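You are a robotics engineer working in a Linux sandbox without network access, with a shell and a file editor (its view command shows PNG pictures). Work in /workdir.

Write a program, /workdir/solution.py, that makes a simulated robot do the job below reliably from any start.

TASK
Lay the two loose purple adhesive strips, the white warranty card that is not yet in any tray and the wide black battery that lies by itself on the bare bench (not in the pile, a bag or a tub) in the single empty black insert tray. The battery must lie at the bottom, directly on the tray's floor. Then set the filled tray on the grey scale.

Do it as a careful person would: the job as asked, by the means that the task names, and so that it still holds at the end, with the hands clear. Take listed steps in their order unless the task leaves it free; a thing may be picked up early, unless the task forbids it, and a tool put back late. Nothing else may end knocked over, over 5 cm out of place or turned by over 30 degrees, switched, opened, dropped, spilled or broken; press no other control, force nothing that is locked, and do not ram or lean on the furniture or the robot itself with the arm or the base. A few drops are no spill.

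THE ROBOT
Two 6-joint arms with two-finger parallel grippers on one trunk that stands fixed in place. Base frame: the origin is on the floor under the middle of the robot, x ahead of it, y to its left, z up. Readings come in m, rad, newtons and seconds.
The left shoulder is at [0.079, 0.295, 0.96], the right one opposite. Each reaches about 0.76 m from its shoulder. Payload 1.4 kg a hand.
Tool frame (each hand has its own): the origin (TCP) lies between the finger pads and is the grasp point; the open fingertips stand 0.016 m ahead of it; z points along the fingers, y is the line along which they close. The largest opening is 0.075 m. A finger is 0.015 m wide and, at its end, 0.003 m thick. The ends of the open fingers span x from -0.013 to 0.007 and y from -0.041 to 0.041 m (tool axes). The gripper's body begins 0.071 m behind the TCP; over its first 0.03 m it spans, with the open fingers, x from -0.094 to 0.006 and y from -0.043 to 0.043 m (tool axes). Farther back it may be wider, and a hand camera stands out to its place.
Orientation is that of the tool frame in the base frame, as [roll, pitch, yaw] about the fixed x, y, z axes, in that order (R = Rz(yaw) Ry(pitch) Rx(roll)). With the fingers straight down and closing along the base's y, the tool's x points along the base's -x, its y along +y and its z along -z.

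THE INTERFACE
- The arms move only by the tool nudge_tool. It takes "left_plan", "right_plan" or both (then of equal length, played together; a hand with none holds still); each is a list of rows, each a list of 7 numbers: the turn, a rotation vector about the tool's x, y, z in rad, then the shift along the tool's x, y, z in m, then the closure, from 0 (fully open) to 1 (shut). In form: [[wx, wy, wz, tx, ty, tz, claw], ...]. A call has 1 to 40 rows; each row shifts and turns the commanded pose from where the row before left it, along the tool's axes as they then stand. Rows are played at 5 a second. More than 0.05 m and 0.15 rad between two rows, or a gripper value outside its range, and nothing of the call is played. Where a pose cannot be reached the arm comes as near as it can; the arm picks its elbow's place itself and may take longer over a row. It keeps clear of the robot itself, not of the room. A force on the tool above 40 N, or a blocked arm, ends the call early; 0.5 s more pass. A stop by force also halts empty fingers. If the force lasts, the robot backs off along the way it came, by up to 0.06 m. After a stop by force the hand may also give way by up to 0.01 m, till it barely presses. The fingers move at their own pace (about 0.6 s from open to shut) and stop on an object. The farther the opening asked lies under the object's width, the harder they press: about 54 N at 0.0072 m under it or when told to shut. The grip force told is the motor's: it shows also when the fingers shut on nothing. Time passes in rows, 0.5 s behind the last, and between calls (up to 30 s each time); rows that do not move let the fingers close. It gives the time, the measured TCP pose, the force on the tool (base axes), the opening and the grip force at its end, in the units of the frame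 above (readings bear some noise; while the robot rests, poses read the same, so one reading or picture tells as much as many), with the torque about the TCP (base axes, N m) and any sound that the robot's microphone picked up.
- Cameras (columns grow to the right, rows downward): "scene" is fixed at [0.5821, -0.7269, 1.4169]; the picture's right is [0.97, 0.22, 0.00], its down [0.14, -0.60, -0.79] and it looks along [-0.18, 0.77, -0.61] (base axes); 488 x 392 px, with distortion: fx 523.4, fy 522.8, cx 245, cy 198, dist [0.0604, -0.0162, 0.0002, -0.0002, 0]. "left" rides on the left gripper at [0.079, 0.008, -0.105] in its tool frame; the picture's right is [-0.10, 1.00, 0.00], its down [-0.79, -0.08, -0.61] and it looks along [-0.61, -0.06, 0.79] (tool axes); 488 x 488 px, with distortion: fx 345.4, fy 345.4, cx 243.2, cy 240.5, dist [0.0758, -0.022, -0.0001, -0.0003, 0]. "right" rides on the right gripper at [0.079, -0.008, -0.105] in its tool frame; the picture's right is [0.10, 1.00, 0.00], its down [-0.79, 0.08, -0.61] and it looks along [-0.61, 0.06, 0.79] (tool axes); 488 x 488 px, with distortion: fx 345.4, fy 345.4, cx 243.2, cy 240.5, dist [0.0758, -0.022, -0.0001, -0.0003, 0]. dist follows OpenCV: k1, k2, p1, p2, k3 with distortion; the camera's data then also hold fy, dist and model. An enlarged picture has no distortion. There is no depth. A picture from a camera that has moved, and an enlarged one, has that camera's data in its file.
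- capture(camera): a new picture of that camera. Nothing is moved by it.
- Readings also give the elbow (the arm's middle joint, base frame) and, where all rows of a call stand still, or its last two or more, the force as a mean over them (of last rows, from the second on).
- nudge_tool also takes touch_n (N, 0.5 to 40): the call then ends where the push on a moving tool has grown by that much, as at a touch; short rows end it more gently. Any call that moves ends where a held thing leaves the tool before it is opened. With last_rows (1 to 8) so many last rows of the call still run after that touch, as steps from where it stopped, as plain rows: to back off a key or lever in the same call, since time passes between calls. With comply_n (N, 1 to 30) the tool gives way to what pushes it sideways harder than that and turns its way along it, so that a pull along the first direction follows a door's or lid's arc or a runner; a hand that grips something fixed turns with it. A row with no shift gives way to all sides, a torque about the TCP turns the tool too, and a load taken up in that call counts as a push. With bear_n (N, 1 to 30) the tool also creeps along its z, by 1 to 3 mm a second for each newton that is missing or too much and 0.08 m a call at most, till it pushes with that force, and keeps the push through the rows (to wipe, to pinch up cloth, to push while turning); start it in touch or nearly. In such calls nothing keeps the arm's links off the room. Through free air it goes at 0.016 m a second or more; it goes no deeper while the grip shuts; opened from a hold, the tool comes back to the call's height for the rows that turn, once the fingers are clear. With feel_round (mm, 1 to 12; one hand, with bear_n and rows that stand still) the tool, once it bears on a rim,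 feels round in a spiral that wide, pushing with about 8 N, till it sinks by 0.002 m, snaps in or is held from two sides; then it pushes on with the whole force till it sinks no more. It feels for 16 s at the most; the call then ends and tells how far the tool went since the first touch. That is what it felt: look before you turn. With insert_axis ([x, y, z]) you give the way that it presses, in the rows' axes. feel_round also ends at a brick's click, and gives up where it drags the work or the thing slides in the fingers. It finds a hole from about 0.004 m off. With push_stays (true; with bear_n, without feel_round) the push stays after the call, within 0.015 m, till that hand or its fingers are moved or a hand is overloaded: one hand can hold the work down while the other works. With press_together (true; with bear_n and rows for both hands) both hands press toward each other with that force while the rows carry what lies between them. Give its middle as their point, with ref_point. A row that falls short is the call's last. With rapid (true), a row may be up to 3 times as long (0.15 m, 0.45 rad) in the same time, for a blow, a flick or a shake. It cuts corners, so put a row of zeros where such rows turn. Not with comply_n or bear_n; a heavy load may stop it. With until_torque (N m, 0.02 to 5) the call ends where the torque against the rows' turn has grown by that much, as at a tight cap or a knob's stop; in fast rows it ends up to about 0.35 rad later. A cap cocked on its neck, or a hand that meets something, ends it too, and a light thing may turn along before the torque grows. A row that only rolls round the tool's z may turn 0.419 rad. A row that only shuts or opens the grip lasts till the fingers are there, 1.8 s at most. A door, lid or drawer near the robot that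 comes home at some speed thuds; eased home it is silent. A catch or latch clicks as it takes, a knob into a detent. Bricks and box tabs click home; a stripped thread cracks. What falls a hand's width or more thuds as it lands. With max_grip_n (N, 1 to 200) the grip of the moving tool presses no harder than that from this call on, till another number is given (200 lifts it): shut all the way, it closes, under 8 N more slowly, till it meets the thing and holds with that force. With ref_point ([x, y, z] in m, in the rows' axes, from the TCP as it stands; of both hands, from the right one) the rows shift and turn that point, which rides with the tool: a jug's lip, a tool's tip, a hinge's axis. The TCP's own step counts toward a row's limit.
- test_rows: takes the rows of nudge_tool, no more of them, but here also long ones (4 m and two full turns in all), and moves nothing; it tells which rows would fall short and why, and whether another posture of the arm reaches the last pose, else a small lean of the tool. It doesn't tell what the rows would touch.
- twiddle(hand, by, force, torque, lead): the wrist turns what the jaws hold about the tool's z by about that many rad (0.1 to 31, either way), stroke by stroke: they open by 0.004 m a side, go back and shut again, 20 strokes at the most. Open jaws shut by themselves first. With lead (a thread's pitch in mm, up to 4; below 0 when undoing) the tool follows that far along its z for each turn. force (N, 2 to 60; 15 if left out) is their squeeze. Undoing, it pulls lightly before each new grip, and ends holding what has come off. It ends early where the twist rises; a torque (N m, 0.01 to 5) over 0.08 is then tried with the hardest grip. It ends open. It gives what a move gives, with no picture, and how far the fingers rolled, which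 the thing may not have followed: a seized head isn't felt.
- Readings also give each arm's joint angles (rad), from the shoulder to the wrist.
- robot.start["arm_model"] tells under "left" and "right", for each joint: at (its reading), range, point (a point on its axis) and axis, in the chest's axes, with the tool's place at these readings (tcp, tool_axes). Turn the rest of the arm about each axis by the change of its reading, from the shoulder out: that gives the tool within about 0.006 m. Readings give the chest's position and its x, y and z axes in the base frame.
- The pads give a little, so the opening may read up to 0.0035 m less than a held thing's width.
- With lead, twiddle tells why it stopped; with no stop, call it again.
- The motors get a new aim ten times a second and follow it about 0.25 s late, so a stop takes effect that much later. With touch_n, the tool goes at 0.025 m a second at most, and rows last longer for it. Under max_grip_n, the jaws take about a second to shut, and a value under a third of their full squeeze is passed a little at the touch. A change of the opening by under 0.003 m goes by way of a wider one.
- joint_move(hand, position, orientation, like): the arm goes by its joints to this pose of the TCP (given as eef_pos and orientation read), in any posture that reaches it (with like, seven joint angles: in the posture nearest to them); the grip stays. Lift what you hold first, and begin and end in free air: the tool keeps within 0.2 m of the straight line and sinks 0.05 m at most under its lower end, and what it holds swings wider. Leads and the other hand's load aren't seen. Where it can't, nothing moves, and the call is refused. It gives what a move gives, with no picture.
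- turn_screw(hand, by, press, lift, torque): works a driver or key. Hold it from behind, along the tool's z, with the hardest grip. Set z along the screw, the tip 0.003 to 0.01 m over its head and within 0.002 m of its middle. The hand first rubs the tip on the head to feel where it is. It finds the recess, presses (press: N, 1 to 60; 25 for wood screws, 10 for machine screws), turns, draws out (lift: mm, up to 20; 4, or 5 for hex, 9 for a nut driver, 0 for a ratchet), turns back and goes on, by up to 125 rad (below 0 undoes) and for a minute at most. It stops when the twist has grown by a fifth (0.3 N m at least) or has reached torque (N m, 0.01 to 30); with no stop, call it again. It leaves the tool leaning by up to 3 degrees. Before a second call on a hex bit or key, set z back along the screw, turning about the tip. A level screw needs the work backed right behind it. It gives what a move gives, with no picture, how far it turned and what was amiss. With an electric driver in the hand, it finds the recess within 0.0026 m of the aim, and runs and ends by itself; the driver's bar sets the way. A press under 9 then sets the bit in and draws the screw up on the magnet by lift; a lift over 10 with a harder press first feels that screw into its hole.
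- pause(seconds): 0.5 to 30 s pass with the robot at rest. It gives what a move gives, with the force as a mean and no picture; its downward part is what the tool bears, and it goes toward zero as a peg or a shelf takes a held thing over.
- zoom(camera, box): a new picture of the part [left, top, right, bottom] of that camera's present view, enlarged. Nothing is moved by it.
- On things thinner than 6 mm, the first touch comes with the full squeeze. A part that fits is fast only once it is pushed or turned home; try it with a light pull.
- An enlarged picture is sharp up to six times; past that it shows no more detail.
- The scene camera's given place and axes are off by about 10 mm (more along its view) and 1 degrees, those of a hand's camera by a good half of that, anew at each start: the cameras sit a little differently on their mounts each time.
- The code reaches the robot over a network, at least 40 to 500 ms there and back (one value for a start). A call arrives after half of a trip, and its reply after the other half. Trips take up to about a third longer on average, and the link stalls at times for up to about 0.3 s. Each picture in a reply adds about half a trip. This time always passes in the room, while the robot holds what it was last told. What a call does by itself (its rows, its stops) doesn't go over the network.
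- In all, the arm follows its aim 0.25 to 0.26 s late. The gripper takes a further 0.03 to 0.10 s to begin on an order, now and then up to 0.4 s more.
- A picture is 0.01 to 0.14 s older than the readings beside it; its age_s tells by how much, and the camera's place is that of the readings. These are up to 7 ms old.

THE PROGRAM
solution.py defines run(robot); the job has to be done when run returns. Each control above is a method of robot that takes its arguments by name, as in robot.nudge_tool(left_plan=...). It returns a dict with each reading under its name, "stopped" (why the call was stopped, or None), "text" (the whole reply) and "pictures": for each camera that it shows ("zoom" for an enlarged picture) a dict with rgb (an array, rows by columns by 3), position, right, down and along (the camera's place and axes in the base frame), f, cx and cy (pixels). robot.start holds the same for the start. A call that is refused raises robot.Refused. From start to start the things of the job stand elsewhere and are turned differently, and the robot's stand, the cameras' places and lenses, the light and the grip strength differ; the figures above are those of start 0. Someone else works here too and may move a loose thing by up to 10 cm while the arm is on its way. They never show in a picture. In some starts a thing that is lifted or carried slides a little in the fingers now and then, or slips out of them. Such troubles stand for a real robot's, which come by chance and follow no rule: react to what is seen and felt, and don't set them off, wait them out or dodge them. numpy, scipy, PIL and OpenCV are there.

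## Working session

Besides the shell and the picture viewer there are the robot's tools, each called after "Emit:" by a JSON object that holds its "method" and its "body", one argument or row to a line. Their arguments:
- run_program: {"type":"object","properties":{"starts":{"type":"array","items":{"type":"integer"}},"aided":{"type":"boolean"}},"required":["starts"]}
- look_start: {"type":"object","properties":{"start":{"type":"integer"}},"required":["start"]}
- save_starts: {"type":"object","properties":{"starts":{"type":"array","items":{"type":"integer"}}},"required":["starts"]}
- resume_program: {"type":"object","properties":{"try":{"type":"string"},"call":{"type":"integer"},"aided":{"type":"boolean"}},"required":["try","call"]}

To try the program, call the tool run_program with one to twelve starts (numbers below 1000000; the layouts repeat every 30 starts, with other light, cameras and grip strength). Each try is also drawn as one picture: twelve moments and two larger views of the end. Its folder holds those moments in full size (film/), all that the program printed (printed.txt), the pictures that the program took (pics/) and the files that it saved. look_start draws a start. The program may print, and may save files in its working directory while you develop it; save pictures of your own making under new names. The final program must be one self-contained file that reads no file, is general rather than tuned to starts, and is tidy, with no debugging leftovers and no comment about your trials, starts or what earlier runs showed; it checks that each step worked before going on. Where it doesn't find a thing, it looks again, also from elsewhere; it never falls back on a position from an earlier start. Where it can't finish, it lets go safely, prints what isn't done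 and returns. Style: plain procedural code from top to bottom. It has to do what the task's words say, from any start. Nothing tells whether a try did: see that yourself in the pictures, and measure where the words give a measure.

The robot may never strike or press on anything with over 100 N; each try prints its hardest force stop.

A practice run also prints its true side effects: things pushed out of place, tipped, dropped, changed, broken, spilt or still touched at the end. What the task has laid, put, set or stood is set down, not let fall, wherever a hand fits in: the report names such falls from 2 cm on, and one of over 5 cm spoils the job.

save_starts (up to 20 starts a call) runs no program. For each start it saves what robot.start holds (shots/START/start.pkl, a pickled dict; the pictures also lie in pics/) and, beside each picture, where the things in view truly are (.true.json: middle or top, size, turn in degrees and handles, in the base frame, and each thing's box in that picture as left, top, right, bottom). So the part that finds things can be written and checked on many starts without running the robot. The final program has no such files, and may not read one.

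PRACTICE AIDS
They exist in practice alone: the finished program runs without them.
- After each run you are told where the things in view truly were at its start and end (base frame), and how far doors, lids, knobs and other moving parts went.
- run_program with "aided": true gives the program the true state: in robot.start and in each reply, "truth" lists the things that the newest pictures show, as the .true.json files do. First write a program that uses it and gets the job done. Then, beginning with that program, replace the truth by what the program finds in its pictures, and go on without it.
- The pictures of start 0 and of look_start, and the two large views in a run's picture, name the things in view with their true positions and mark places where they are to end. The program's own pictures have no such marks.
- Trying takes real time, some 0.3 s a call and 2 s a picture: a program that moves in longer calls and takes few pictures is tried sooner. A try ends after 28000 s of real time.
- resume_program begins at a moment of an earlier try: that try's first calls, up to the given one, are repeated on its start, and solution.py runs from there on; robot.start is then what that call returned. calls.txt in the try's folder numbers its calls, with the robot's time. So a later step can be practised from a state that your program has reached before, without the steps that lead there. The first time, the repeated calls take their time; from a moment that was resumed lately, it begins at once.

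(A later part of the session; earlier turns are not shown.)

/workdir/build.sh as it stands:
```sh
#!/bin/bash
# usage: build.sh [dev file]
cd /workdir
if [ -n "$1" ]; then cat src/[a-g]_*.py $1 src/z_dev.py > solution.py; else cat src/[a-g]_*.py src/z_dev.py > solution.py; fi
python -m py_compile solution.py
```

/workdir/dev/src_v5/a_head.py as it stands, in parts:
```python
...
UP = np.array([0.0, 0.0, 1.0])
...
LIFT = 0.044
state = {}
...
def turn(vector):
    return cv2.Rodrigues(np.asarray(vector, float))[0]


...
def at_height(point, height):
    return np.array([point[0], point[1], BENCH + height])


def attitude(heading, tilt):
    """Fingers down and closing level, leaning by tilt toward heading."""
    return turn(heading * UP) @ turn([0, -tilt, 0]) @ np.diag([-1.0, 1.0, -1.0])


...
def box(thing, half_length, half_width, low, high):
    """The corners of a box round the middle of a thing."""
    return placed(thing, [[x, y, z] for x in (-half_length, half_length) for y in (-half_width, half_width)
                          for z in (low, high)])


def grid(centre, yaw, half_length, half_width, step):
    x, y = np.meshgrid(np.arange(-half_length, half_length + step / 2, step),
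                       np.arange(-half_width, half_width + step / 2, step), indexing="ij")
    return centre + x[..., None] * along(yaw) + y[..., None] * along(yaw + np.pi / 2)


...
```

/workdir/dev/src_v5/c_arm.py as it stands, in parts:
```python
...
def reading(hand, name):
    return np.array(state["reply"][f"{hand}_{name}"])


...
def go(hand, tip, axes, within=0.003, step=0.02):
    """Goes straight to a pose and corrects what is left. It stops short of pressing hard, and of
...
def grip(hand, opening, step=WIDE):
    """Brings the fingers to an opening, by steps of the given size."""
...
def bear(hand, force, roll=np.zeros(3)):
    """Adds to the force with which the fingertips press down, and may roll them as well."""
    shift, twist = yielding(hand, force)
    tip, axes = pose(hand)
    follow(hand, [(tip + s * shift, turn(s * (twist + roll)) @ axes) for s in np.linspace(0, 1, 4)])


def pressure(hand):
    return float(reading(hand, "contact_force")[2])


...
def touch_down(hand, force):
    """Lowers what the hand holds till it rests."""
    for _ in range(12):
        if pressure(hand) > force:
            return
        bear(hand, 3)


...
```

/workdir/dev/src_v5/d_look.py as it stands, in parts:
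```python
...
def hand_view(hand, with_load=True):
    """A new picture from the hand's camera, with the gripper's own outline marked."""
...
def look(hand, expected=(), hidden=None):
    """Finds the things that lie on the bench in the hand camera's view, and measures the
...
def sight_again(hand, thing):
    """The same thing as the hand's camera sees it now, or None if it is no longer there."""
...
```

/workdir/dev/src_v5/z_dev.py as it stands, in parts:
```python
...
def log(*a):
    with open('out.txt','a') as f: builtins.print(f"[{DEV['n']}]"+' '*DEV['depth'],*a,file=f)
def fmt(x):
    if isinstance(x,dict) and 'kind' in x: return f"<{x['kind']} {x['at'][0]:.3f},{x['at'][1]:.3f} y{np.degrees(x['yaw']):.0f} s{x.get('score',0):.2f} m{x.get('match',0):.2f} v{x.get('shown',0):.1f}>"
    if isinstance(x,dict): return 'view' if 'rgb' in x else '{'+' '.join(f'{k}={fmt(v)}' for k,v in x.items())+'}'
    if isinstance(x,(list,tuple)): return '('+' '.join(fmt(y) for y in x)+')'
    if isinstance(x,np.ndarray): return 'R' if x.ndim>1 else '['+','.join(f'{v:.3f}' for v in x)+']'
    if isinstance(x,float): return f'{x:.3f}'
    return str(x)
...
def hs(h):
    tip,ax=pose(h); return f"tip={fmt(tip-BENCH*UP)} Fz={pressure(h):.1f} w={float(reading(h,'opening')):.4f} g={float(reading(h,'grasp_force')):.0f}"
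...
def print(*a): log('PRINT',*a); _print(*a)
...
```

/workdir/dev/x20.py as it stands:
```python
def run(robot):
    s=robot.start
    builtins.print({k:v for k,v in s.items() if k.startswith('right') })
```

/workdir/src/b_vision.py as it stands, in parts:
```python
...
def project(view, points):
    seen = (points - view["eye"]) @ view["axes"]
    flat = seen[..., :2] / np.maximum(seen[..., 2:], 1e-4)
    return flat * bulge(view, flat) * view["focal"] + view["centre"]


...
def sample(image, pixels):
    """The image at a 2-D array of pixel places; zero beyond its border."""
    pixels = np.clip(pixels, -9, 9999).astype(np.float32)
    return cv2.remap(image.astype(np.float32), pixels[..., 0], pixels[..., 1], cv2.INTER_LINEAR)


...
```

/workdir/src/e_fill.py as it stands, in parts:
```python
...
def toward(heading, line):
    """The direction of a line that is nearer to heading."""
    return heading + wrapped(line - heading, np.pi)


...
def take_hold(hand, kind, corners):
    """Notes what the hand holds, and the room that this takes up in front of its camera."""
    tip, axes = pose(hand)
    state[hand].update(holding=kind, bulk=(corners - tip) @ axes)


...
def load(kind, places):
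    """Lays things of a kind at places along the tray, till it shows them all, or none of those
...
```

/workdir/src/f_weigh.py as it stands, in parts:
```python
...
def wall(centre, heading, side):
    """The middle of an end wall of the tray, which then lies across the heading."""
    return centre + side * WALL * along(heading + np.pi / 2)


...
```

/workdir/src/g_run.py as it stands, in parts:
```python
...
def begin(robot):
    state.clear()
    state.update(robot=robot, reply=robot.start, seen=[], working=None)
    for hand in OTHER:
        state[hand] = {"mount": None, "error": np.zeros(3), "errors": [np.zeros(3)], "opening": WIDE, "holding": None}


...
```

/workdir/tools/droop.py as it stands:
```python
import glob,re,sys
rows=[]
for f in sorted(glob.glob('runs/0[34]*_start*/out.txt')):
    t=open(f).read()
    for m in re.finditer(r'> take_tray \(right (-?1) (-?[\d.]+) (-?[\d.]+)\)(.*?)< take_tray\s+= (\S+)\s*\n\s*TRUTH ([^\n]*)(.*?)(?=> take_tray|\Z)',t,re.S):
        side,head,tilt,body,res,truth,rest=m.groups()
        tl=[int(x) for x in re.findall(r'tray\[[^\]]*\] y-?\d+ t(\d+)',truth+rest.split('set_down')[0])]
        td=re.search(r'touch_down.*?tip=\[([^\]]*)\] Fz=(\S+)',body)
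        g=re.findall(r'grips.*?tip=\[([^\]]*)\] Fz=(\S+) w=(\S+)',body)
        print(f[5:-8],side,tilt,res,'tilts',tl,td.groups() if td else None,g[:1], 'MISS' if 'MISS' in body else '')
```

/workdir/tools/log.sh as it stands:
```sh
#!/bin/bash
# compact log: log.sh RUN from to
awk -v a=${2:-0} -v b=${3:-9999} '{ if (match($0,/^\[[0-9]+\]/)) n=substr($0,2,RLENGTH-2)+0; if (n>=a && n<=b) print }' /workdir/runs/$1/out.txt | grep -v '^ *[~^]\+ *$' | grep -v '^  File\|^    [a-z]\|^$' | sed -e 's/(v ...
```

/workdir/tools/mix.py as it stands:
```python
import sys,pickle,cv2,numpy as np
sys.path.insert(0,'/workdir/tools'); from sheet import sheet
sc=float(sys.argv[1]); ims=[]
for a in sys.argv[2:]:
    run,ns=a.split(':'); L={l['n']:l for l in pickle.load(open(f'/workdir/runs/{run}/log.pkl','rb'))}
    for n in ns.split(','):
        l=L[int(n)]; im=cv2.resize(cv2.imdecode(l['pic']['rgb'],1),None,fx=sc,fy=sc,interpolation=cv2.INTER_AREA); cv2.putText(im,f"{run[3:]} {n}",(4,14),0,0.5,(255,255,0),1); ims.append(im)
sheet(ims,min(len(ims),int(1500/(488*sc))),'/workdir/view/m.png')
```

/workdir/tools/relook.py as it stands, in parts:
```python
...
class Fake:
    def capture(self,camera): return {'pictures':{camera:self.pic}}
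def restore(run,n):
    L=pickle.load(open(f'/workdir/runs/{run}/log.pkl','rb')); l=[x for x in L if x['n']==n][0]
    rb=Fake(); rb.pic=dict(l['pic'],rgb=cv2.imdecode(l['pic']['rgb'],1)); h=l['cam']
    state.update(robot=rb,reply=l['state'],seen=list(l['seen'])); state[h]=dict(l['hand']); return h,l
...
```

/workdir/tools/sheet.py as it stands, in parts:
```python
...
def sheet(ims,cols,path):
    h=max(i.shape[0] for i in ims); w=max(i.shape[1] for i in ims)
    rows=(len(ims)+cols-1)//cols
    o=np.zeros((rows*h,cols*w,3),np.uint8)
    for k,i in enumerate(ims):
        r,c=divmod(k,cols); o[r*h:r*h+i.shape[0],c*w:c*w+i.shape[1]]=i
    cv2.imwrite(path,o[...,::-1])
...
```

```bash
cd /workdir && cat > dev/x22.py <<'E'
RUN,N,ARGS='052_start56',203,(1,0.873,0.349)
def brief():
    T=[t for t in DEV.get('last',[]) if 'centre' in t and t['centre'][1]<0.5]
    tr=[t for t in T if t['name']=='insert tray']
    if not tr: return 'no tray'
    c=np.array(tr[0]['centre']); s=f"tray{tr[0]['centre']} y{tr[0]['yaw']} t{tr[0]['tilt']} foot{tr[0]['foot_top_z']} "
    for t in T:
        if t['name'] in('wide battery','warranty card','adhesive strip'):
            d=(np.array(t['centre'])-c)@turn(np.radians(tr[0]['yaw'])*UP)*1000
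            s+=f"{t['name'].split()[-1][:4]}({d[0]:.0f},{d[1]:.0f},{d[2]:.0f}"+(f" top{(t['top_z']-c[2])*1000:.0f}" if 'top_z' in t else '')+') '
    return s
_send=send
def send(hand,rows):
    r=_send(hand,rows); state['robot'].capture(camera=hand); log(hs(hand),'F',reading(hand,'contact_force'),'M',fmt(reading(hand,'moment')),brief()); return r
def run(robot):
    import pickle
    begin(robot)
    L=pickle.load(open(f'/workdir/runs/{RUN}/log.pkl','rb')); l=[x for x in L if x['n']==N][0]
    state['right']=dict(l['hand']); state['seen']=list(l['seen']); state['working']='right'; state['tray']=l['tray']
    hand='right'; side,heading,tilt=ARGS; raised=0
    tray=sight_again(hand,state['seen'][0]); log(brief())
    spot = wall(tray["at"], heading, side)
    go(hand, at_height(spot, 0.005 + raised), attitude(heading, tilt), 0.002, 0.006)
    touch_down(hand, 3)
    grip(hand, 0, 0.006)
    take_hold(hand, "tray", box(tray, 0.097, 0.053, 0, 0.014))
    for _ in range(2): send(hand,[[0]*6+[1]]*10)
    bear(hand, -pressure(hand) - 2)
    for height in (0.014 + raised, LIFT):
        go(hand, at_height(spot, height), attitude(heading, tilt), 0.005, 0.006)
E
./build.sh dev/x22.py
```

```text
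(no output)
```

Emit:
{"method": "resume_program", "body": {
  "try": "052_start56",
  "call": 203,
  "aided": true
}}

```text
start 56: the program ran to its end; ended at 405 s after 32 calls; force stops 0; side effects: insert is still touched; picture: runs/053_start56/film.png
truly, at the start (base frame, m): wide battery middle [0.481, -0.056, 0.762], turned -45.0 degrees; insert top [0.359, 0.079, 0.762], turned -45.0 degrees; adhesive strip middle [0.534, 0.11, 0.76], its own corners [[0.503, 0.104, 0.76], [0.522, 0.081, 0.76], [0.565, 0.116, 0.76], [0.546, 0.139, 0.76]], 100% lying open; adhesive strip middle [0.569, 0.082, 0.76], its own corners [[0.54, 0.07, 0.76], [0.562, 0.051, 0.76], [0.599, 0.093, 0.76], [0.576, 0.113, 0.76]], 100% lying open; warranty card middle [0.488, 0.163, 0.76], its own corners [[0.44, 0.156, 0.76], [0.489, 0.115, 0.76], [0.535, 0.17, 0.76], [0.486, 0.211, 0.76]], 100% lying open; insert tray middle [0.361, 0.078, 0.767], turned -45.0 degrees; check scale middle [0.642, -0.319, 0.769], turned -52.0 degrees; phone battery middle [0.566, 0.37, 0.821], turned -173.0 degrees; phone battery middle [0.568, 0.37, 0.816], turned -170.0 degrees; phone battery middle [0.567, 0.366, 0.807], turned -165.0 degrees; phone battery middle [0.569, 0.369, 0.812], turned -169.0 degrees; phone battery middle [0.571, 0.367, 0.803], turned -164.0 degrees; phone battery middle [0.571, 0.363, 0.794], turned -156.0 degrees; phone battery middle [0.571, 0.367, 0.798], turned -163.0 degrees; phone battery middle [0.571, 0.361, 0.789], turned -157.0 degrees; phone battery middle [0.571, 0.359, 0.785], turned -157.0 degrees
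truly, at the end (base frame, m): wide battery middle [0.359, 0.074, 0.801], turned -45.0 degrees; insert top [0.358, 0.077, 0.799], turned -45.0 degrees; adhesive strip middle [0.347, 0.086, 0.803], its own corners [[0.316, 0.078, 0.803], [0.337, 0.056, 0.804], [0.377, 0.094, 0.803], [0.357, 0.116, 0.803]], 100% lying open; adhesive strip middle [0.371, 0.061, 0.804], its own corners [[0.341, 0.053, 0.804], [0.361, 0.031, 0.804], [0.402, 0.069, 0.803], [0.382, 0.091, 0.803]], 100% lying open; warranty card middle [0.358, 0.076, 0.803], its own corners [[0.357, 0.124, 0.802], [0.31, 0.081, 0.803], [0.358, 0.028, 0.804], [0.406, 0.071, 0.803]], 100% lying open; insert tray middle [0.359, 0.076, 0.803], turned -45.0 degrees; check scale middle [0.642, -0.319, 0.769], turned -52.0 degrees; front filled anti-static bag middle [0.237, 0.634, 0.764]; short battery middle [0.567, 0.421, 0.821], turned -81.0 degrees; phone battery middle [0.566, 0.37, 0.821], turned -173.0 degrees; phone battery middle [0.573, 0.403, 0.825], turned -89.0 degrees; short battery middle [0.564, 0.419, 0.807], turned -75.0 degrees; short battery middle [0.57, 0.422, 0.816], turned -81.0 degrees; phone battery middle [0.568, 0.37, 0.816], turned -170.0 degrees; short battery middle [0.572, 0.422, 0.812], turned -80.0 degrees; phone battery middle [0.569, 0.369, 0.812], turned -169.0 degrees
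truly, parts that move: check scale tare button slides from 0 (shut) to 2 (open) mm: -0 at the start, -0 to -0 on the way, -0 at the end
```

```bash
cd /workdir && cat runs/053_start56/out.txt | sed 's/0\.\([0-9]\)/.\1/g' | cut -c1-260
```

```text
[1] < look (right) = (view (<tray .375,.101 y140 s1.07 m1.00 v.4>)) lean=[ 1.5 -3.6] sag=-1.2 h=20
[1] tray[.36, .078, .767] y-45.0 t0 foot[.76, .773] batt(2,-1,-3) stri(-16,-1,0 top0) stri(20,0,0 top0) card(0,0,-1 top-1) 
[3] tip=[.308,.158,.008] Fz=-.5 w=.0285 g=0 F [ 3.8  6.5 -.5] M [-.060,.040,-.010] tray[.36, .078, .767] y-45.0 t0 foot[.76, .773] batt(2,-1,-3) stri(-16,-1,0 top0) stri(20,0,0 top0) card(0,0,0 top0) 
[5] tip=[.309,.158,.008] Fz=1.1 w=.0285 g=0 F [2.9 6.9 1.1] M [-.080,-.030,-.010] tray[.36, .078, .767] y-45.0 t0 foot[.76, .773] batt(2,-1,-3) stri(-16,-1,0 top0) stri(20,0,0 top0) card(0,0,0 top0) 
[7] tip=[.308,.157,.008] Fz=.3 w=.0285 g=0 F [.5 1.7 .3] M [-.050,-.010,-.020] tray[.36, .078, .767] y-45.0 t0 foot[.76, .773] batt(2,-1,-3) stri(-16,-1,0 top0) stri(20,0,0 top0) card(0,0,-1 top-1) 
[9] tip=[.309,.158,.007] Fz=-.4 w=.0285 g=0 F [-1.3 -2.2 -.4] M [.020,-.050,-.020] tray[.36, .078, .767] y-45.0 t0 foot[.76, .773] batt(2,-1,-3) stri(-16,-1,0 top0) stri(20,0,0 top0) card(0,0,0 top0) 
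[11] tip=[.308,.157,.007] Fz=1.2 w=.0285 g=0 F [-.8 -1.3  1.2] M [-.030,-.060,-.010] tray[.36, .078, .767] y-45.0 t0 foot[.76, .773] batt(2,-1,-3) stri(-16,-1,0 top0) stri(20,0,0 top0) card(0,0,-1 top-1) 
[13] tip=[.308,.157,.007] Fz=2.4 w=.0285 g=0 F [-3.4 -6.9  2.4] M [.040,-.020,-.040] tray[.36, .078, .767] y-45.0 t0 foot[.76, .773] batt(2,-1,-3) stri(-16,-1,0 top0) stri(20,0,0 top0) card(0,0,0 top0) 
[15] tip=[.307,.157,.006] Fz=4.9 w=.0285 g=0 F [-1.5 -2.7  4.9] M [-.030,.000,.000] tray[.36, .078, .767] y-45.0 t0 foot[.76, .773] batt(2,-1,-3) stri(-16,-1,0 top0) stri(20,0,0 top0) card(0,0,0 top0) 
[15] < touch_down (right 3) = None tip=[.307,.157,.006] Fz=4.9 w=.0285 g=0
[17] tip=[.307,.157,.007] Fz=5.8 w=.0039 g=50 F [-.6  .2  5.8] M [-.030,.010,.040] tray[.362, .078, .768] y-45.0 t1 foot[.76, .776] batt(1,-2,-3) stri(-16,-2,0 top0) stri(19,-2,0 top0) card(-1,-1,0 top0) 
[19] tip=[.307,.158,.007] Fz=5.4 w=.0039 g=50 F [-.3 -.8  5.4] M [-.060,.070,.000] tray[.362, .078, .768] y-45.0 t1 foot[.76, .776] batt(1,-2,-3) stri(-16,-2,0 top0) stri(19,-2,0 top0) card(-1,-1,0 top0) 
[21] tip=[.307,.158,.007] Fz=5.7 w=.0039 g=50 F [.1 .3 5.7] M [-.080,.050,.040] tray[.362, .078, .768] y-45.0 t1 foot[.76, .776] batt(-0,-1,-3) stri(-16,-2,0 top0) stri(19,-2,0 top0) card(-1,-1,0 top0) 
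[23] tip=[.309,.158,.008] Fz=1.2 w=.0039 g=50 F [.3 1.5 1.2] M [-.020,.000,.010] tray[.362, .078, .768] y-45.0 t1 foot[.76, .776] batt(-0,-1,-3) stri(-16,-2,0 top0) stri(19,-2,0 top0) card(-1,-1,0 top0) 
[25] tip=[.308,.158,.008] Fz=-.6 w=.0039 g=50 F [ .2 -.4 -.6] M [.050,-.070,.000] tray[.362, .078, .768] y-45.0 t1 foot[.76, .776] batt(-0,-1,-3) stri(-16,-2,0 top0) stri(19,-2,0 top0) card(-1,-1,0 top0) 
[27] tip=[.308,.157,.009] Fz=-2.3 w=.0039 g=50 F [ 3.2  6.1 -2.3] M [.080,-.020,.020] tray[.361, .078, .768] y-45.0 t1 foot[.76, .776] batt(1,-2,-2) stri(-16,-2,0 top0) stri(19,-2,0 top1) card(-1,-1,0 top0) 
[29] tip=[.306,.153,.013] Fz=-2.7 w=.0039 g=50 F [ 2.9  5.1 -2.7] M [.030,.000,.030] tray[.358, .074, .773] y-45.0 t1 foot[.764, .782] batt(1,-1,-3) stri(-16,-1,0 top0) stri(20,-1,0 top1) card(-1,-1,0 top1) 
[31] tip=[.307,.155,.043] Fz=-1.5 w=.0039 g=49 F [ 1.   1.  -1.5] M [.040,-.030,.000] tray[.359, .076, .803] y-45.0 t1 foot[.795, .812] batt(1,-1,-2) stri(-16,-1,0 top1) stri(19,-2,0 top1) card(-1,-1,0 top1) 
[31] END cpu 1 batt[.359, .074, .801] y-45 t1 stri[.347, .086, .803] top.804 stri[.371, .061, .803] top.804 card[.358, .076, .803] top.804 tray[.359, .076, .803] y-45 t1
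```

```bash
cd /workdir && ./build.sh dev/x20.py; sed -n 209,217p runs/052_start56/calls.txt; sed -n 247,256p runs/052_start72/calls.txt; python - <<'E'
import pickle
for run,ns in (('052_start72',(239,)),('052_start56',(203,))):
  L=pickle.load(open(f'runs/{run}/log.pkl','rb'))
  for e in L:
    if e['n'] in ns:
        print(e['n'],e['cam'],[ (t['name'][:8],t['centre'],t.get('top_z'),t.get('yaw')) for t in (e['truth'] or []) if t['name'] in ('insert tray','wide battery','warranty card','adhesive strip')])
E
```

```text
209 377.2 s nudge_tool
210 379.7 s nudge_tool
211 381.6 s nudge_tool
212 383.3 s nudge_tool
213 385.0 s nudge_tool
214 386.6 s nudge_tool
215 388.1 s nudge_tool
216 390.6 s nudge_tool
217 392.8 s nudge_tool
247 398.7 s nudge_tool
248 405.7 s nudge_tool
249 407.4 s nudge_tool
250 409.1 s nudge_tool
251 410.8 s nudge_tool
252 412.1 s nudge_tool
253 413.2 s nudge_tool
254 415.5 s nudge_tool
255 416.8 s nudge_tool
256 418.9 s nudge_tool
239 right [('wide bat', [0.358, 0.148, 0.764], None, -43.0), ('adhesive', [0.345, 0.16, 0.769], 0.77, None), ('adhesive', [0.37, 0.136, 0.769], 0.77, None), ('warranty', [0.355, 0.149, 0.767], 0.769, None), ('insert t', [0.361, 0.149, 0.767], None, -45.0)]
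203 right [('wide bat', [0.361, 0.076, 0.764], None, -45.0), ('adhesive', [0.348, 0.089, 0.767], 0.767, None), ('adhesive', [0.374, 0.064, 0.767], 0.767, None), ('warranty', [0.36, 0.078, 0.766], 0.766, None), ('insert t', [0.36, 0.078, 0.767], None, -45.0)]
```

Emit:
{"method": "resume_program", "body": {
  "try": "052_start72",
  "call": 248
}}

```text
start 72: the program ran to its end; ended at 406 s after 1 calls; force stops 0; side effects: insert is still touched; picture: runs/054_start72/film.png
truly, at the start (base frame, m): wide battery middle [0.481, 0.014, 0.762], turned -45.0 degrees; insert top [0.359, 0.15, 0.762], turned -45.0 degrees; adhesive strip middle [0.534, 0.18, 0.76], its own corners [[0.503, 0.174, 0.76], [0.522, 0.151, 0.76], [0.565, 0.186, 0.76], [0.546, 0.21, 0.76]], 100% lying open; adhesive strip middle [0.569, 0.152, 0.76], its own corners [[0.54, 0.141, 0.76], [0.562, 0.121, 0.76], [0.599, 0.163, 0.76], [0.576, 0.183, 0.76]], 100% lying open; warranty card middle [0.488, 0.233, 0.76], its own corners [[0.44, 0.226, 0.76], [0.489, 0.185, 0.76], [0.536, 0.24, 0.76], [0.487, 0.281, 0.76]], 100% lying open; insert tray middle [0.361, 0.148, 0.767], turned -45.0 degrees; check scale middle [0.583, -0.173, 0.769], turned 76.0 degrees; phone battery middle [0.566, 0.44, 0.821], turned -173.0 degrees; phone battery middle [0.568, 0.441, 0.816], turned -170.0 degrees; phone battery middle [0.567, 0.436, 0.807], turned -165.0 degrees; phone battery middle [0.569, 0.44, 0.812], turned -169.0 degrees; phone battery middle [0.571, 0.438, 0.803], turned -164.0 degrees; phone battery middle [0.571, 0.434, 0.794], turned -156.0 degrees; phone battery middle [0.571, 0.438, 0.798], turned -163.0 degrees; phone battery middle [0.571, 0.432, 0.789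], turned -157.0 degrees; phone battery middle [0.571, 0.43, 0.785], turned -157.0 degrees
truly, at the end (base frame, m): wide battery middle [0.358, 0.148, 0.764], turned -42.0 degrees; insert top [0.358, 0.151, 0.762], turned -44.0 degrees; adhesive strip middle [0.344, 0.161, 0.769], its own corners [[0.314, 0.151, 0.768], [0.335, 0.13, 0.77], [0.375, 0.17, 0.769], [0.354, 0.191, 0.767]], 100% lying open; adhesive strip middle [0.37, 0.136, 0.769], its own corners [[0.34, 0.125, 0.769], [0.363, 0.105, 0.767], [0.4, 0.147, 0.767], [0.378, 0.167, 0.77]], 100% lying open; warranty card middle [0.354, 0.149, 0.767], its own corners [[0.353, 0.197, 0.766], [0.307, 0.152, 0.766], [0.356, 0.101, 0.766], [0.402, 0.145, 0.766]], 100% lying open; insert tray middle [0.359, 0.149, 0.767], turned -44.0 degrees; check scale middle [0.583, -0.173, 0.769], turned 76.0 degrees; phone battery middle [0.645, 0.098, 0.765], turned 45.0 degrees; returns tub middle [0.661, 0.081, 0.785], turned -45.0 degrees; phone battery middle [0.677, 0.065, 0.765], turned 46.0 degrees; check scale tare button middle [0.657, -0.139, 0.779], slid to -0.0 (shut 0.0, open 0.002); phone battery middle [0.566, 0.44, 0.821], turned -173.0 degrees; phone battery middle [0.568, 0.441, 0.816], turned -170.0 degrees; phone battery middle [0.569, 0.44, 0.812], turned -169.0 degrees; phone battery middle [0.567, 0.436, 0.807], turned -165.0 degrees; phone battery middle [0.573, 0.474, 0.825], turned -89.0 degrees
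truly, parts that move: check scale tare button slides from 0 (shut) to 2 (open) mm: -0 at the start, -0 to -0 on the way, -0 at the end
{'right_eef_pos': [0.4165, 0.0861, 0.7826], 'right_orientation': [-3.138, 0.379, -2.337], 'right_contact_force': [-0.7, -0.9, 4.4], 'right_mean force': [-0.8, -1.04, 4.69], 'right_moment': [-0.08, 0.09, -0.05], 'right_opening': 0.007, 'right_grasp_force': 13.2, 'right_joint angles': [0.827, 0.984, 0.0, 1.166, 0.613, 1.583, 0.021], 'right_elbow': [0.2206, -0.1229, 1.1061], "right joints allow a turn about the tool's z of": [2.094, -2.094]}
```

Emit:
{"method": "resume_program", "body": {
  "try": "052_start56",
  "call": 213
}}

```text
start 56: the program ran to its end; ended at 386 s after 1 calls; force stops 0; side effects: insert is still touched; picture: runs/055_start56/film.png
truly, at the start (base frame, m): wide battery middle [0.481, -0.056, 0.762], turned -45.0 degrees; insert top [0.359, 0.079, 0.762], turned -45.0 degrees; adhesive strip middle [0.534, 0.11, 0.76], its own corners [[0.503, 0.104, 0.76], [0.522, 0.081, 0.76], [0.565, 0.116, 0.76], [0.546, 0.139, 0.76]], 100% lying open; adhesive strip middle [0.569, 0.082, 0.76], its own corners [[0.54, 0.07, 0.76], [0.562, 0.051, 0.76], [0.599, 0.093, 0.76], [0.576, 0.113, 0.76]], 100% lying open; warranty card middle [0.488, 0.163, 0.76], its own corners [[0.44, 0.156, 0.76], [0.489, 0.115, 0.76], [0.535, 0.17, 0.76], [0.486, 0.211, 0.76]], 100% lying open; insert tray middle [0.361, 0.078, 0.767], turned -45.0 degrees; check scale middle [0.642, -0.319, 0.769], turned -52.0 degrees; phone battery middle [0.566, 0.37, 0.821], turned -173.0 degrees; phone battery middle [0.568, 0.37, 0.816], turned -170.0 degrees; phone battery middle [0.567, 0.366, 0.807], turned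 -165.0 degrees; phone battery middle [0.569, 0.369, 0.812], turned -169.0 degrees; phone battery middle [0.571, 0.367, 0.803], turned -164.0 degrees; phone battery middle [0.571, 0.363, 0.794], turned -156.0 degrees; phone battery middle [0.571, 0.367, 0.798], turned -163.0 degrees; phone battery middle [0.571, 0.361, 0.789], turned -157.0 degrees; phone battery middle [0.571, 0.359, 0.785], turned -157.0 degrees
truly, at the end (base frame, m): wide battery middle [0.364, 0.067, 0.766], turned -44.0 degrees; insert top [0.357, 0.074, 0.764], turned -45.0 degrees; adhesive strip middle [0.35, 0.082, 0.77], its own corners [[0.319, 0.072, 0.77], [0.341, 0.052, 0.773], [0.38, 0.092, 0.769], [0.358, 0.113, 0.768]], 100% lying open; adhesive strip middle [0.376, 0.057, 0.773], its own corners [[0.346, 0.047, 0.776], [0.367, 0.027, 0.769], [0.407, 0.066, 0.77], [0.386, 0.086, 0.779]], 100% lying open; warranty card middle [0.362, 0.071, 0.771], its own corners [[0.36, 0.119, 0.767], [0.314, 0.075, 0.77], [0.364, 0.023, 0.778], [0.41, 0.067, 0.772]], 100% lying open; insert tray middle [0.358, 0.073, 0.768], turned -45.0 degrees; check scale middle [0.642, -0.319, 0.769], turned -52.0 degrees; front filled anti-static bag middle [0.237, 0.634, 0.764]; short battery middle [0.567, 0.421, 0.821], turned -81.0 degrees; phone battery middle [0.566, 0.37, 0.821], turned -173.0 degrees; phone battery middle [0.573, 0.403, 0.825], turned -89.0 degrees; short battery middle [0.564, 0.419, 0.807], turned -75.0 degrees; short battery middle [0.57, 0.422, 0.816], turned -81.0 degrees; phone battery middle [0.568, 0.37, 0.816], turned -170.0 degrees; short battery middle [0.572, 0.422, 0.812], turned -80.0 degrees; short battery middle [0.567, 0.419, 0.803], turned -74.0 degrees
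{'right_eef_pos': [0.3042, 0.1528, 0.7864], 'right_orientation': [-3.105, 0.278, -2.255], 'right_contact_force': [0.1, -2.5, -1.7], 'right_mean force': [-1.46, -3.38, -2.19], 'right_moment': [0.09, -0.06, -0.01], 'right_opening': 0.0042, 'right_grasp_force': 50.3, 'right_joint angles': [1.089, 1.049, 0.0, 1.011, 0.817, 1.662, 0.195], 'right_elbow': [0.1764, -0.0798, 1.0941], "right joints allow a turn about the tool's z of": [1.92, -2.269]}
```

```bash
cd /workdir && tools/log.sh 052_start67 195 260 230 | grep -v grips; echo; tools/log.sh 052_start71 196 250 200 | grep -v "grips True.*g=50"
```

```text
[201] < turning_place [.423,-.029,.760] 
[201] < plan_carry (-1 .855 .524 [.576,-.174,.760] .728) 
[203] < look (<scale .580,-.182 y16 s0.89 m1.00 v0.5>)) lean=[1.3 5.1] sag=-2.2 h=97
[205] < look (<scale .580,-.180 y17 s0.89 m1.00 v0.4>)) lean=[1.2 5.4] sag=-1.7 h=64
[205] < try_berth [.580,-.180,.760] 
[205] > find (right scale)
[207] < look (<scale .575,-.172 y16 s0.93 m1.00 v0.8>)) lean=[0.8 4.4] sag=-0.0 h=140
[207] < find = <scale .575,-.172 y16 s0.93 m1.00 v0.8>) 
[207] > find (right tray)
[209] < look (<tray .319,.145 y139 s1.02 m0.86 v1.0>)) lean=[1.4 3.8] sag=-9.1 h=143
[209] < find = <tray .319,.145 y139 s1.02 m0.86 v1.0>) 
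[209] > take_tray (right -1 .855 .524)
[212] < look (<tray .324,.131 y140 s1.02 m0.95 v0.6>)) lean=[1. 4.1] sag=-14.3 h=42
[214] < look (<tray .324,.130 y139 s1.02 m0.93 v0.6>)) lean=[1.6 4.2] sag=-14.6 h=45
[217] < look (<tray .323,.130 y139 s1.02 m0.90 v0.5>)) lean=[2. 4.3] sag=-14.1 h=26
[220] < touch_down None tip=[.390,.073,.004] Fz=4.2 w=.0278 g=0
[227] < take_tray = .854 
 TRUTH batt[.333,.116,.797] y-50 t2 stri[.318,0.13,0.8] stri[.342,.101,.801] card[.328,.121,.799] tray[.331,.118,0.8] y-51 t2 tray[.413,.686,.807] y-49 t0 tray[.413,.684,.794] y-50 t0 tray[.411,.683,0.78] y-49 t0 tray[.412,.681,.7
[227] < turning_place [.435,-.036,.760] 
[227] > move_tray (right -1 .524 [.435,-.036,.760] .854)
[233] < move_tray = True 
 TRUTH batt[0.44,-.037,.807] y-51 t1 stri[.425,-.023,0.81] stri[.449,-.053,.811] card[.435,-.033,0.81] tray[.439,-.035,0.81] y-52 t1 tray[.413,.686,.807] y-49 t0 tray[.413,.684,.794] y-50 t0 tray[.411,.683,0.78] y-49 t0 tray[.412,
[234] > move_tray (right -1 .524 [.435,-.036,.760] .728)
[236] < move_tray = True 
 TRUTH batt[.442,-0.04,.805] y-58 t2 stri[0.43,-.024,.808] stri[0.45,-.057,.809] card[.438,-.035,.807] tray[.441,-.038,.807] y-59 t2
[237] > move_tray (right -1 .524 [.435,-.036,.760] .728)
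[239] < move_tray = True 
 TRUTH batt[.441,-.038,.795] y-58 t2 stri[.428,-.022,.798] stri[.448,-.055,.799] card[.437,-.033,.798] tray[0.44,-.036,.798] y-60 t2
[240] > move_tray (right -1 .524 [.580,-.180,.760] .728)
[244] < move_tray = True 
 TRUTH batt[.585,-.172,.796] y-59 t1 stri[.572,-.156,0.8] stri[.592,-.189,0.8] card[.581,-.167,.799] tray[.584,-0.17,.799] y-60 t1
[245] > set_down (right .018)
[250] < touch_down None tip=[.642,-.243,.028] Fz=5.2 w=.0061 g=41
[255] < set_down = None 
 TRUTH batt[.584,-0.17,.784] y-62 t2 stri[.573,-.154,.787] stri[.591,-.187,.787] card[.581,-.164,.786] tray[.582,-.164,.786] y-63 t2
[257] < look (<scale .575,-.171 y16 s0.89 m1.00 v0.3>)) lean=[1.4 4.5] sag=-2.3 h=149
[257] < by_walls ([.580,-.180,.760] .080) = <tray .590,-.152 y123 s0.50 m0.00 v0.0> 
[257] < survey <tray .590,-.152 y123 s0.50 m0.00 v0.0> True) 
[257] < weigh = 2 
 TRUTH batt[.584,-0.17,.784] y-62 t2 stri[.574,-.154,.787] stri[.591,-.187,.787] card[.582,-.164,.786] tray[.582,-.164,.786] y-63 t2
[257] PRINT The filled tray stands on the scale.
[258] END cpu 33 batt[.584,-0.17,.784] y-62 t2 stri[.574,-.154,.787] stri[.591,-.187,.787] card[.582,-.164,.786] tray[.582,-.164,.786] y-63 t2

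[198] < turning_place [.528,-.144,.760] 
[198] < plan_carry (1 .790 .524 [.658,-.333,.760] .713) 
[200] < look (<tray .862,-.108 y140 s0.68 m0.96 v0.7>)) lean=[ 6.8 -8.5] sag=-20.8 h=79
[200] < try_berth [.658,-.333,.760] 
[200] > find (right scale)
[202] < look (<scale .658,-.334 y348 s0.82 m0.95 v0.8>)) lean=[ 0.7 -0.1] sag=2.3 h=138
[202] < find = <scale .658,-.334 y348 s0.82 m0.95 v0.8>) 
[202] > find (right tray)
[204] < look (<scale .659,-.332 y348 s0.85 m1.00 v0.6>)) lean=[0.7 0. ] sag=1.3 h=155
[206] < look (<tray .396,.046 y135 s1.07 m1.00 v1.0>)) lean=[0.4 0.8] sag=0.8 h=155
[206] < find = <tray .396,.046 y135 s1.07 m1.00 v1.0>) 
[206] > take_tray (right 1 .790 .524)
[209] < look (<tray .395,.049 y135 s1.07 m1.00 v0.4>)) lean=[0.9 0.8] sag=0.3 h=52
[211] < look (<tray .397,.050 y135 s1.07 m0.98 v0.5>)) lean=[1. 0.6] sag=0.9 h=26
[213] < touch_down None tip=[.336,.113,.006] Fz=5.7 w=.0283 g=0
[218] < grips True tip=[.334,.111,.014] Fz=-2.4 w=.0037 g=57
[219] < grips True tip=[.334,.111,.042] Fz=-3.6 w=.0037 g=57
[219] < take_tray = .778 
 TRUTH batt[.386,.041,.799] y-43 t1 stri[.379,.052,.801] stri[.402,.028,.801] card[0.39,.041,.801] tray[0.39,0.04,.801] y-46 t1 stri[.441,.646,.803] tray[.483,.616,.807] y-49 t0 tray[.484,.614,.794] y
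[219] < turning_place [.527,-.141,.760] 
[219] > move_tray (right 1 .524 [.527,-.141,.760] .778)
[221] < grips True tip=[.366,.064,.044] Fz=-2.1 w=.0037 g=57
[222] < grips True tip=[.402,.017,.044] Fz=-3.1 w=.0037 g=57
[223] < grips True tip=[.433,-.032,.044] Fz=-2.6 w=.0037 g=57
[225] < grips True tip=[.466,-.079,.047] Fz=-0.3 w=.0037 g=57
[225] < move_tray = True 
 TRUTH batt[.518,-.147,.807] y-43 t1 stri[.511,-.136,0.81] stri[.534,-0.16,0.81] card[.521,-.148,.809] tray[.522,-.148,0.81] y-46 t1 stri[.441,.646,.803] tray[.483,.616,.807] y-49 t0 tray[.484,.614,.7
[226] > move_tray (right 1 .524 [.527,-.141,.760] .713)
[227] < grips True tip=[.468,-.077,.043] Fz=0.3 w=.0037 g=57
[227] < move_tray = True 
 TRUTH batt[.517,-.151,.803] y-46 t1 stri[0.51,-.139,.805] stri[.532,-.164,.805] card[0.52,-.151,.805] tray[0.52,-.151,.805] y-49 t1 stri[.441,.646,.803] tray[.483,.616,.807] y-49 t0 tray[.484,.614,.7
[228] > move_tray (right 1 .524 [.527,-.141,.760] .713)
[229] < grips True tip=[.473,-.075,.044] Fz=-0.9 w=.0037 g=57
[229] < move_tray = True 
 TRUTH batt[0.52,-.147,.833] y-47 t11 stri[.515,-.134,.834] stri[.536,-.159,.836] card[.525,-.146,.835] tray[.524,-.148,.835] y-50 t11 stri[.441,.646,.803] tray[.483,.616,.807] y-49 t0 tray[.484,.614,
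[230] > move_tray (right 1 .524 [.658,-.333,.760] .713)
[231] < grips True tip=[.504,-.121,.046] Fz=-1.4 w=.0036 g=57
[232] < grips True tip=[.537,-.169,.044] Fz=-0.5 w=.0036 g=57
[233] < grips True tip=[.570,-.219,.045] Fz=-1.2 w=.0036 g=57
[234] < grips True tip=[.602,-.266,.044] Fz=-2.5 w=.0036 g=57
[234] < move_tray = True 
 TRUTH batt[0.65,-.337,.827] y-47 t13 stri[.645,-.312,.827] stri[.668,-.335,.826] card[.655,-.323,.826] tray[.654,-.338,.828] y-49 t13 stri[.441,.646,.803] tray[.483,.616,.807] y-49 t0 tray[.484,.614,
[235] > set_down (right .018)
[235] < grips True tip=[.602,-.266,.044] Fz=-2.5 w=.0036 g=57
[239] < touch_down None tip=[.599,-.268,.011] Fz=3.6 w=.0036 g=57
[243] < set_down = None 
 TRUTH batt[.647,-.339,.782] y-47 t0 stri[.641,-.314,.785] stri[.664,-.337,.785] card[.651,-.326,.784] tray[.649,-.341,.785] y-49 t0 stri[.441,.646,.803] tray[.483,.616,.807] y-49 t0 tray[.484,.614,.7
[245] < look (<scale .657,-.333 y347 s0.80 m0.86 v0.3>)) lean=[ 0.9 -0.4] sag=0.9 h=147
[245] < by_walls ([.658,-.333,.760] .080) = <tray .654,-.341 y132 s0.47 m0.00 v0.0> 
[245] < survey <tray .654,-.341 y132 s0.47 m0.00 v0.0> True) 
[245] < weigh = 2 
 TRUTH batt[.647,-.339,.782] y-47 t0 stri[.641,-.314,.785] stri[.664,-.337,.785] card[.651,-.326,.784] tray[.649,-.341,.785] y-49 t0 stri[.441,.646,.803] tray[.483,.616,.807] y-49 t0 tray[.484,.614,.7
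[245] PRINT The filled tray stands on the scale.
[246] END cpu 33 batt[.647,-.339,.782] y-47 t0 stri[.641,-.314,.785] stri[.664,-.337,.785] card[.651,-.326,.784] tray[.649,-.341,.785] y-49 t0 stri[.441,.646,.803] tray[.483,.616,.807] y-49 t0 tray[.4
```

```bash
cd /workdir && ./build.sh && grep -n "scale" runs/052_start67/out.txt | head -5 | cut -c1-200; python tools/mix.py 0.9 052_start67:201,203,207 052_start71:198,200,202
```

```text
7:[10]   < look (left) = (view (<battery 0.450,-0.031 y130 s0.95 m0.95 v1.0> <scale 0.563,-0.206 y7 s0.91 m1.00 v0.8>)) lean=[-0.3  1.1] sag=10.0 h=162
11:[13]   < look (left) = (view (<battery 0.453,-0.027 y131 s0.95 m0.89 v1.0> <scale 0.572,-0.202 y6 s0.56 m0.95 v0.8>)) lean=[0.4 0.2] sag=2.0 h=30
60:[92]   < look (left) = (view (<strip 0.506,0.142 y35 s1.03 m1.00 v1.0> <strip 0.540,0.112 y45 s1.02 m0.98 v1.0> <scale 0.562,-0.192 y367 s0.91 m1.00 v0.3>)) lean=[-0.5 -0.3] sag=-0.3 h=159
82:[128]   < look (left) = (view (<strip 0.539,0.111 y45 s1.05 m0.98 v1.0> <scale 0.554,-0.194 y7 s0.97 m1.00 v0.4>)) lean=[-0.5  0. ] sag=1.1 h=158
116:[188]  > find (right scale)Traceback (most recent call last):
  File "/workdir/tools/mix.py", line 7, in <module>
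    l=L[int(n)]; im=cv2.resize(cv2.imdecode(l['pic']['rgb'],1),None,fx=sc,fy=sc,interpolation=cv2.INTER_AREA); cv2.putText(im,f"{run[3:]} {n}",(4,14),0,0.5,(255,255,0),1); ims.append(im)
      ~^^^^^^^^
KeyError: 201
```

```bash
cd /workdir && tools/log.sh 052_start67 188 201 200; tools/log.sh 052_start71 190 198 200;  python tools/mix.py 0.9 052_start67:10,203,207 052_start71:198,200,202 || python tools/mix.py 0.9 052_start67:10,203,207 052_start71:200,202,204
```

```text
[188] < look (<tray .318,.151 y139 s0.83 m0.88 v1.0>)) lean=[2.4 1.5] sag=-12.8 h=142
[188] < find = <tray .318,.151 y139 s0.83 m0.88 v1.0>) 
[188] > find (right scale)
[190] < look (<scale .576,-.174 y16 s0.89 m1.00 v0.9>)) lean=[0.6 4.3] sag=0.2 h=160
[190] < find = <scale .576,-.174 y16 s0.89 m1.00 v0.9>) 
[201] < turning_place [.423,-.029,.760] 
[201] < plan_carry (-1 .855 .524 [.576,-.174,.760] .728) 
[198] < turning_place [.528,-.144,.760] 
[198] < plan_carry (1 .790 .524 [.658,-.333,.760] .713) Traceback (most recent call last):
  File "/workdir/tools/mix.py", line 7, in <module>
    l=L[int(n)]; im=cv2.resize(cv2.imdecode(l['pic']['rgb'],1),None,fx=sc,fy=sc,interpolation=cv2.INTER_AREA); cv2.putText(im,f"{run[3:]} {n}",(4,14),0,0.5,(255,255,0),1); ims.append(im)
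      ~^^^^^^^^
KeyError: 198
```

```bash
cd /workdir && python tools/mix.py 0.9 052_start67:10,190,203 052_start71:200,202,204 && grep -n "scale" runs/052_start71/out.txt | head -8 | cut -c1-200
```

```text
113:[184]  > find (right scale)
114:[186]   < look (right) = (view (<scale 0.658,-0.333 y348 s0.80 m0.95 v0.9>)) lean=[ 0.7 -0.3] sag=2.9 h=154
115:[186]  < find  = (view <scale 0.658,-0.333 y348 s0.80 m0.95 v0.9>) 
120:[200]  > find (right scale)
121:[202]   < look (right) = (view (<scale 0.658,-0.334 y348 s0.82 m0.95 v0.8>)) lean=[ 0.7 -0.1] sag=2.3 h=138
122:[202]  < find  = (view <scale 0.658,-0.334 y348 s0.82 m0.95 v0.8>) 
124:[204]   < look (right) = (view (<scale 0.659,-0.332 y348 s0.85 m1.00 v0.6>)) lean=[0.7 0. ] sag=1.3 h=155
163:[245]  < look (right R) = (view (<scale 0.657,-0.333 y347 s0.80 m0.86 v0.3>)) lean=[ 0.9 -0.4] sag=0.9 h=147
```

View /workdir/view/m.png

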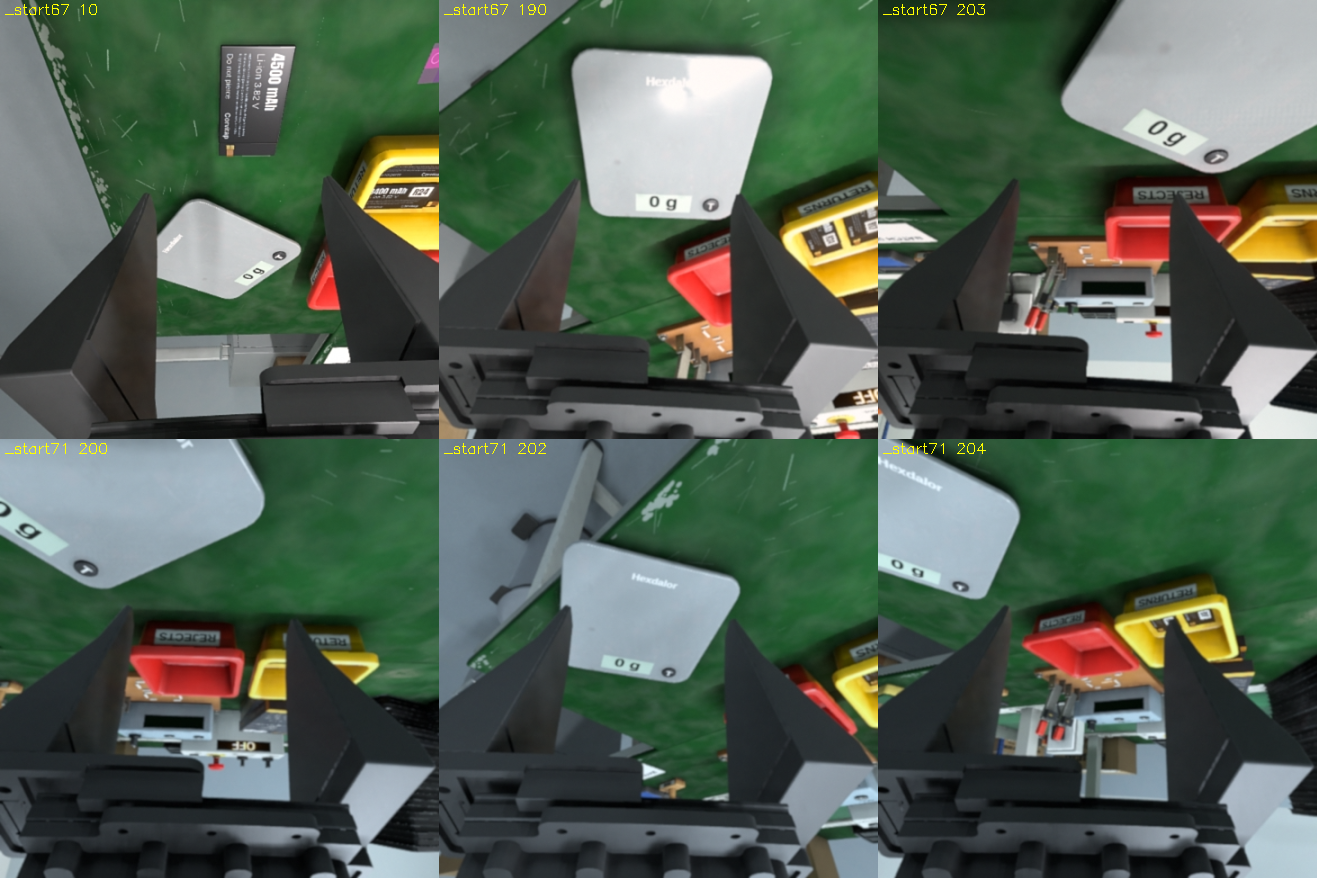

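```bash
cd /workdir && python - <<'E'
import pickle,cv2,numpy as np,sys
sys.path.insert(0,'tools')
exec(open('/workdir/tools/relook.py').read().split("if __name__")[0])
ims=[]
for run,n in (('052_start67',209),('052_start67',217),('052_start71',206),('052_start72',228),('052_start72',239),('047_start56',221)):
    h,l=restore(run,n); v=hand_view(h); view,things=look(h)
    tray=[t for t in things if t['kind']=='tray'][0]
    yaw=toward(-0.8,tray['yaw'])
    g=grid(tray['at']+0.008*UP,yaw+np.pi/2,0.06,0.105,0.00035)
    im=sample(view['rgb'],project(view,g)); ims.append((255*(im/255)**0.6).clip(0,255).astype(np.uint8))
sheet(ims,2,'/workdir/view/m.png')
E
python tools/droop.py | grep -v "^03[57]" | awk '{k=$2" "($4=="None"?"fail":"ok"); c[k]++} END{for(k in c)print k,c[k]}'; grep -l "LOST\|grips.*= False" runs/0{39,41,44,45,46,47}_*/out.txt runs/052*/out.txt | while read f; do echo $f $(awk '/> take_tray/{s=$5} /grips \(right\) = False/{print "side",s; exit}' $f); done
```

```text
1 ok 28
1 fail 3
-1 ok 16
-1 fail 1
runs/041_start43/out.txt side 1
runs/046_start14/out.txt side 1
runs/047_start50/out.txt side -1
runs/047_start59/out.txt side -1
runs/052_start66/out.txt side -1
```

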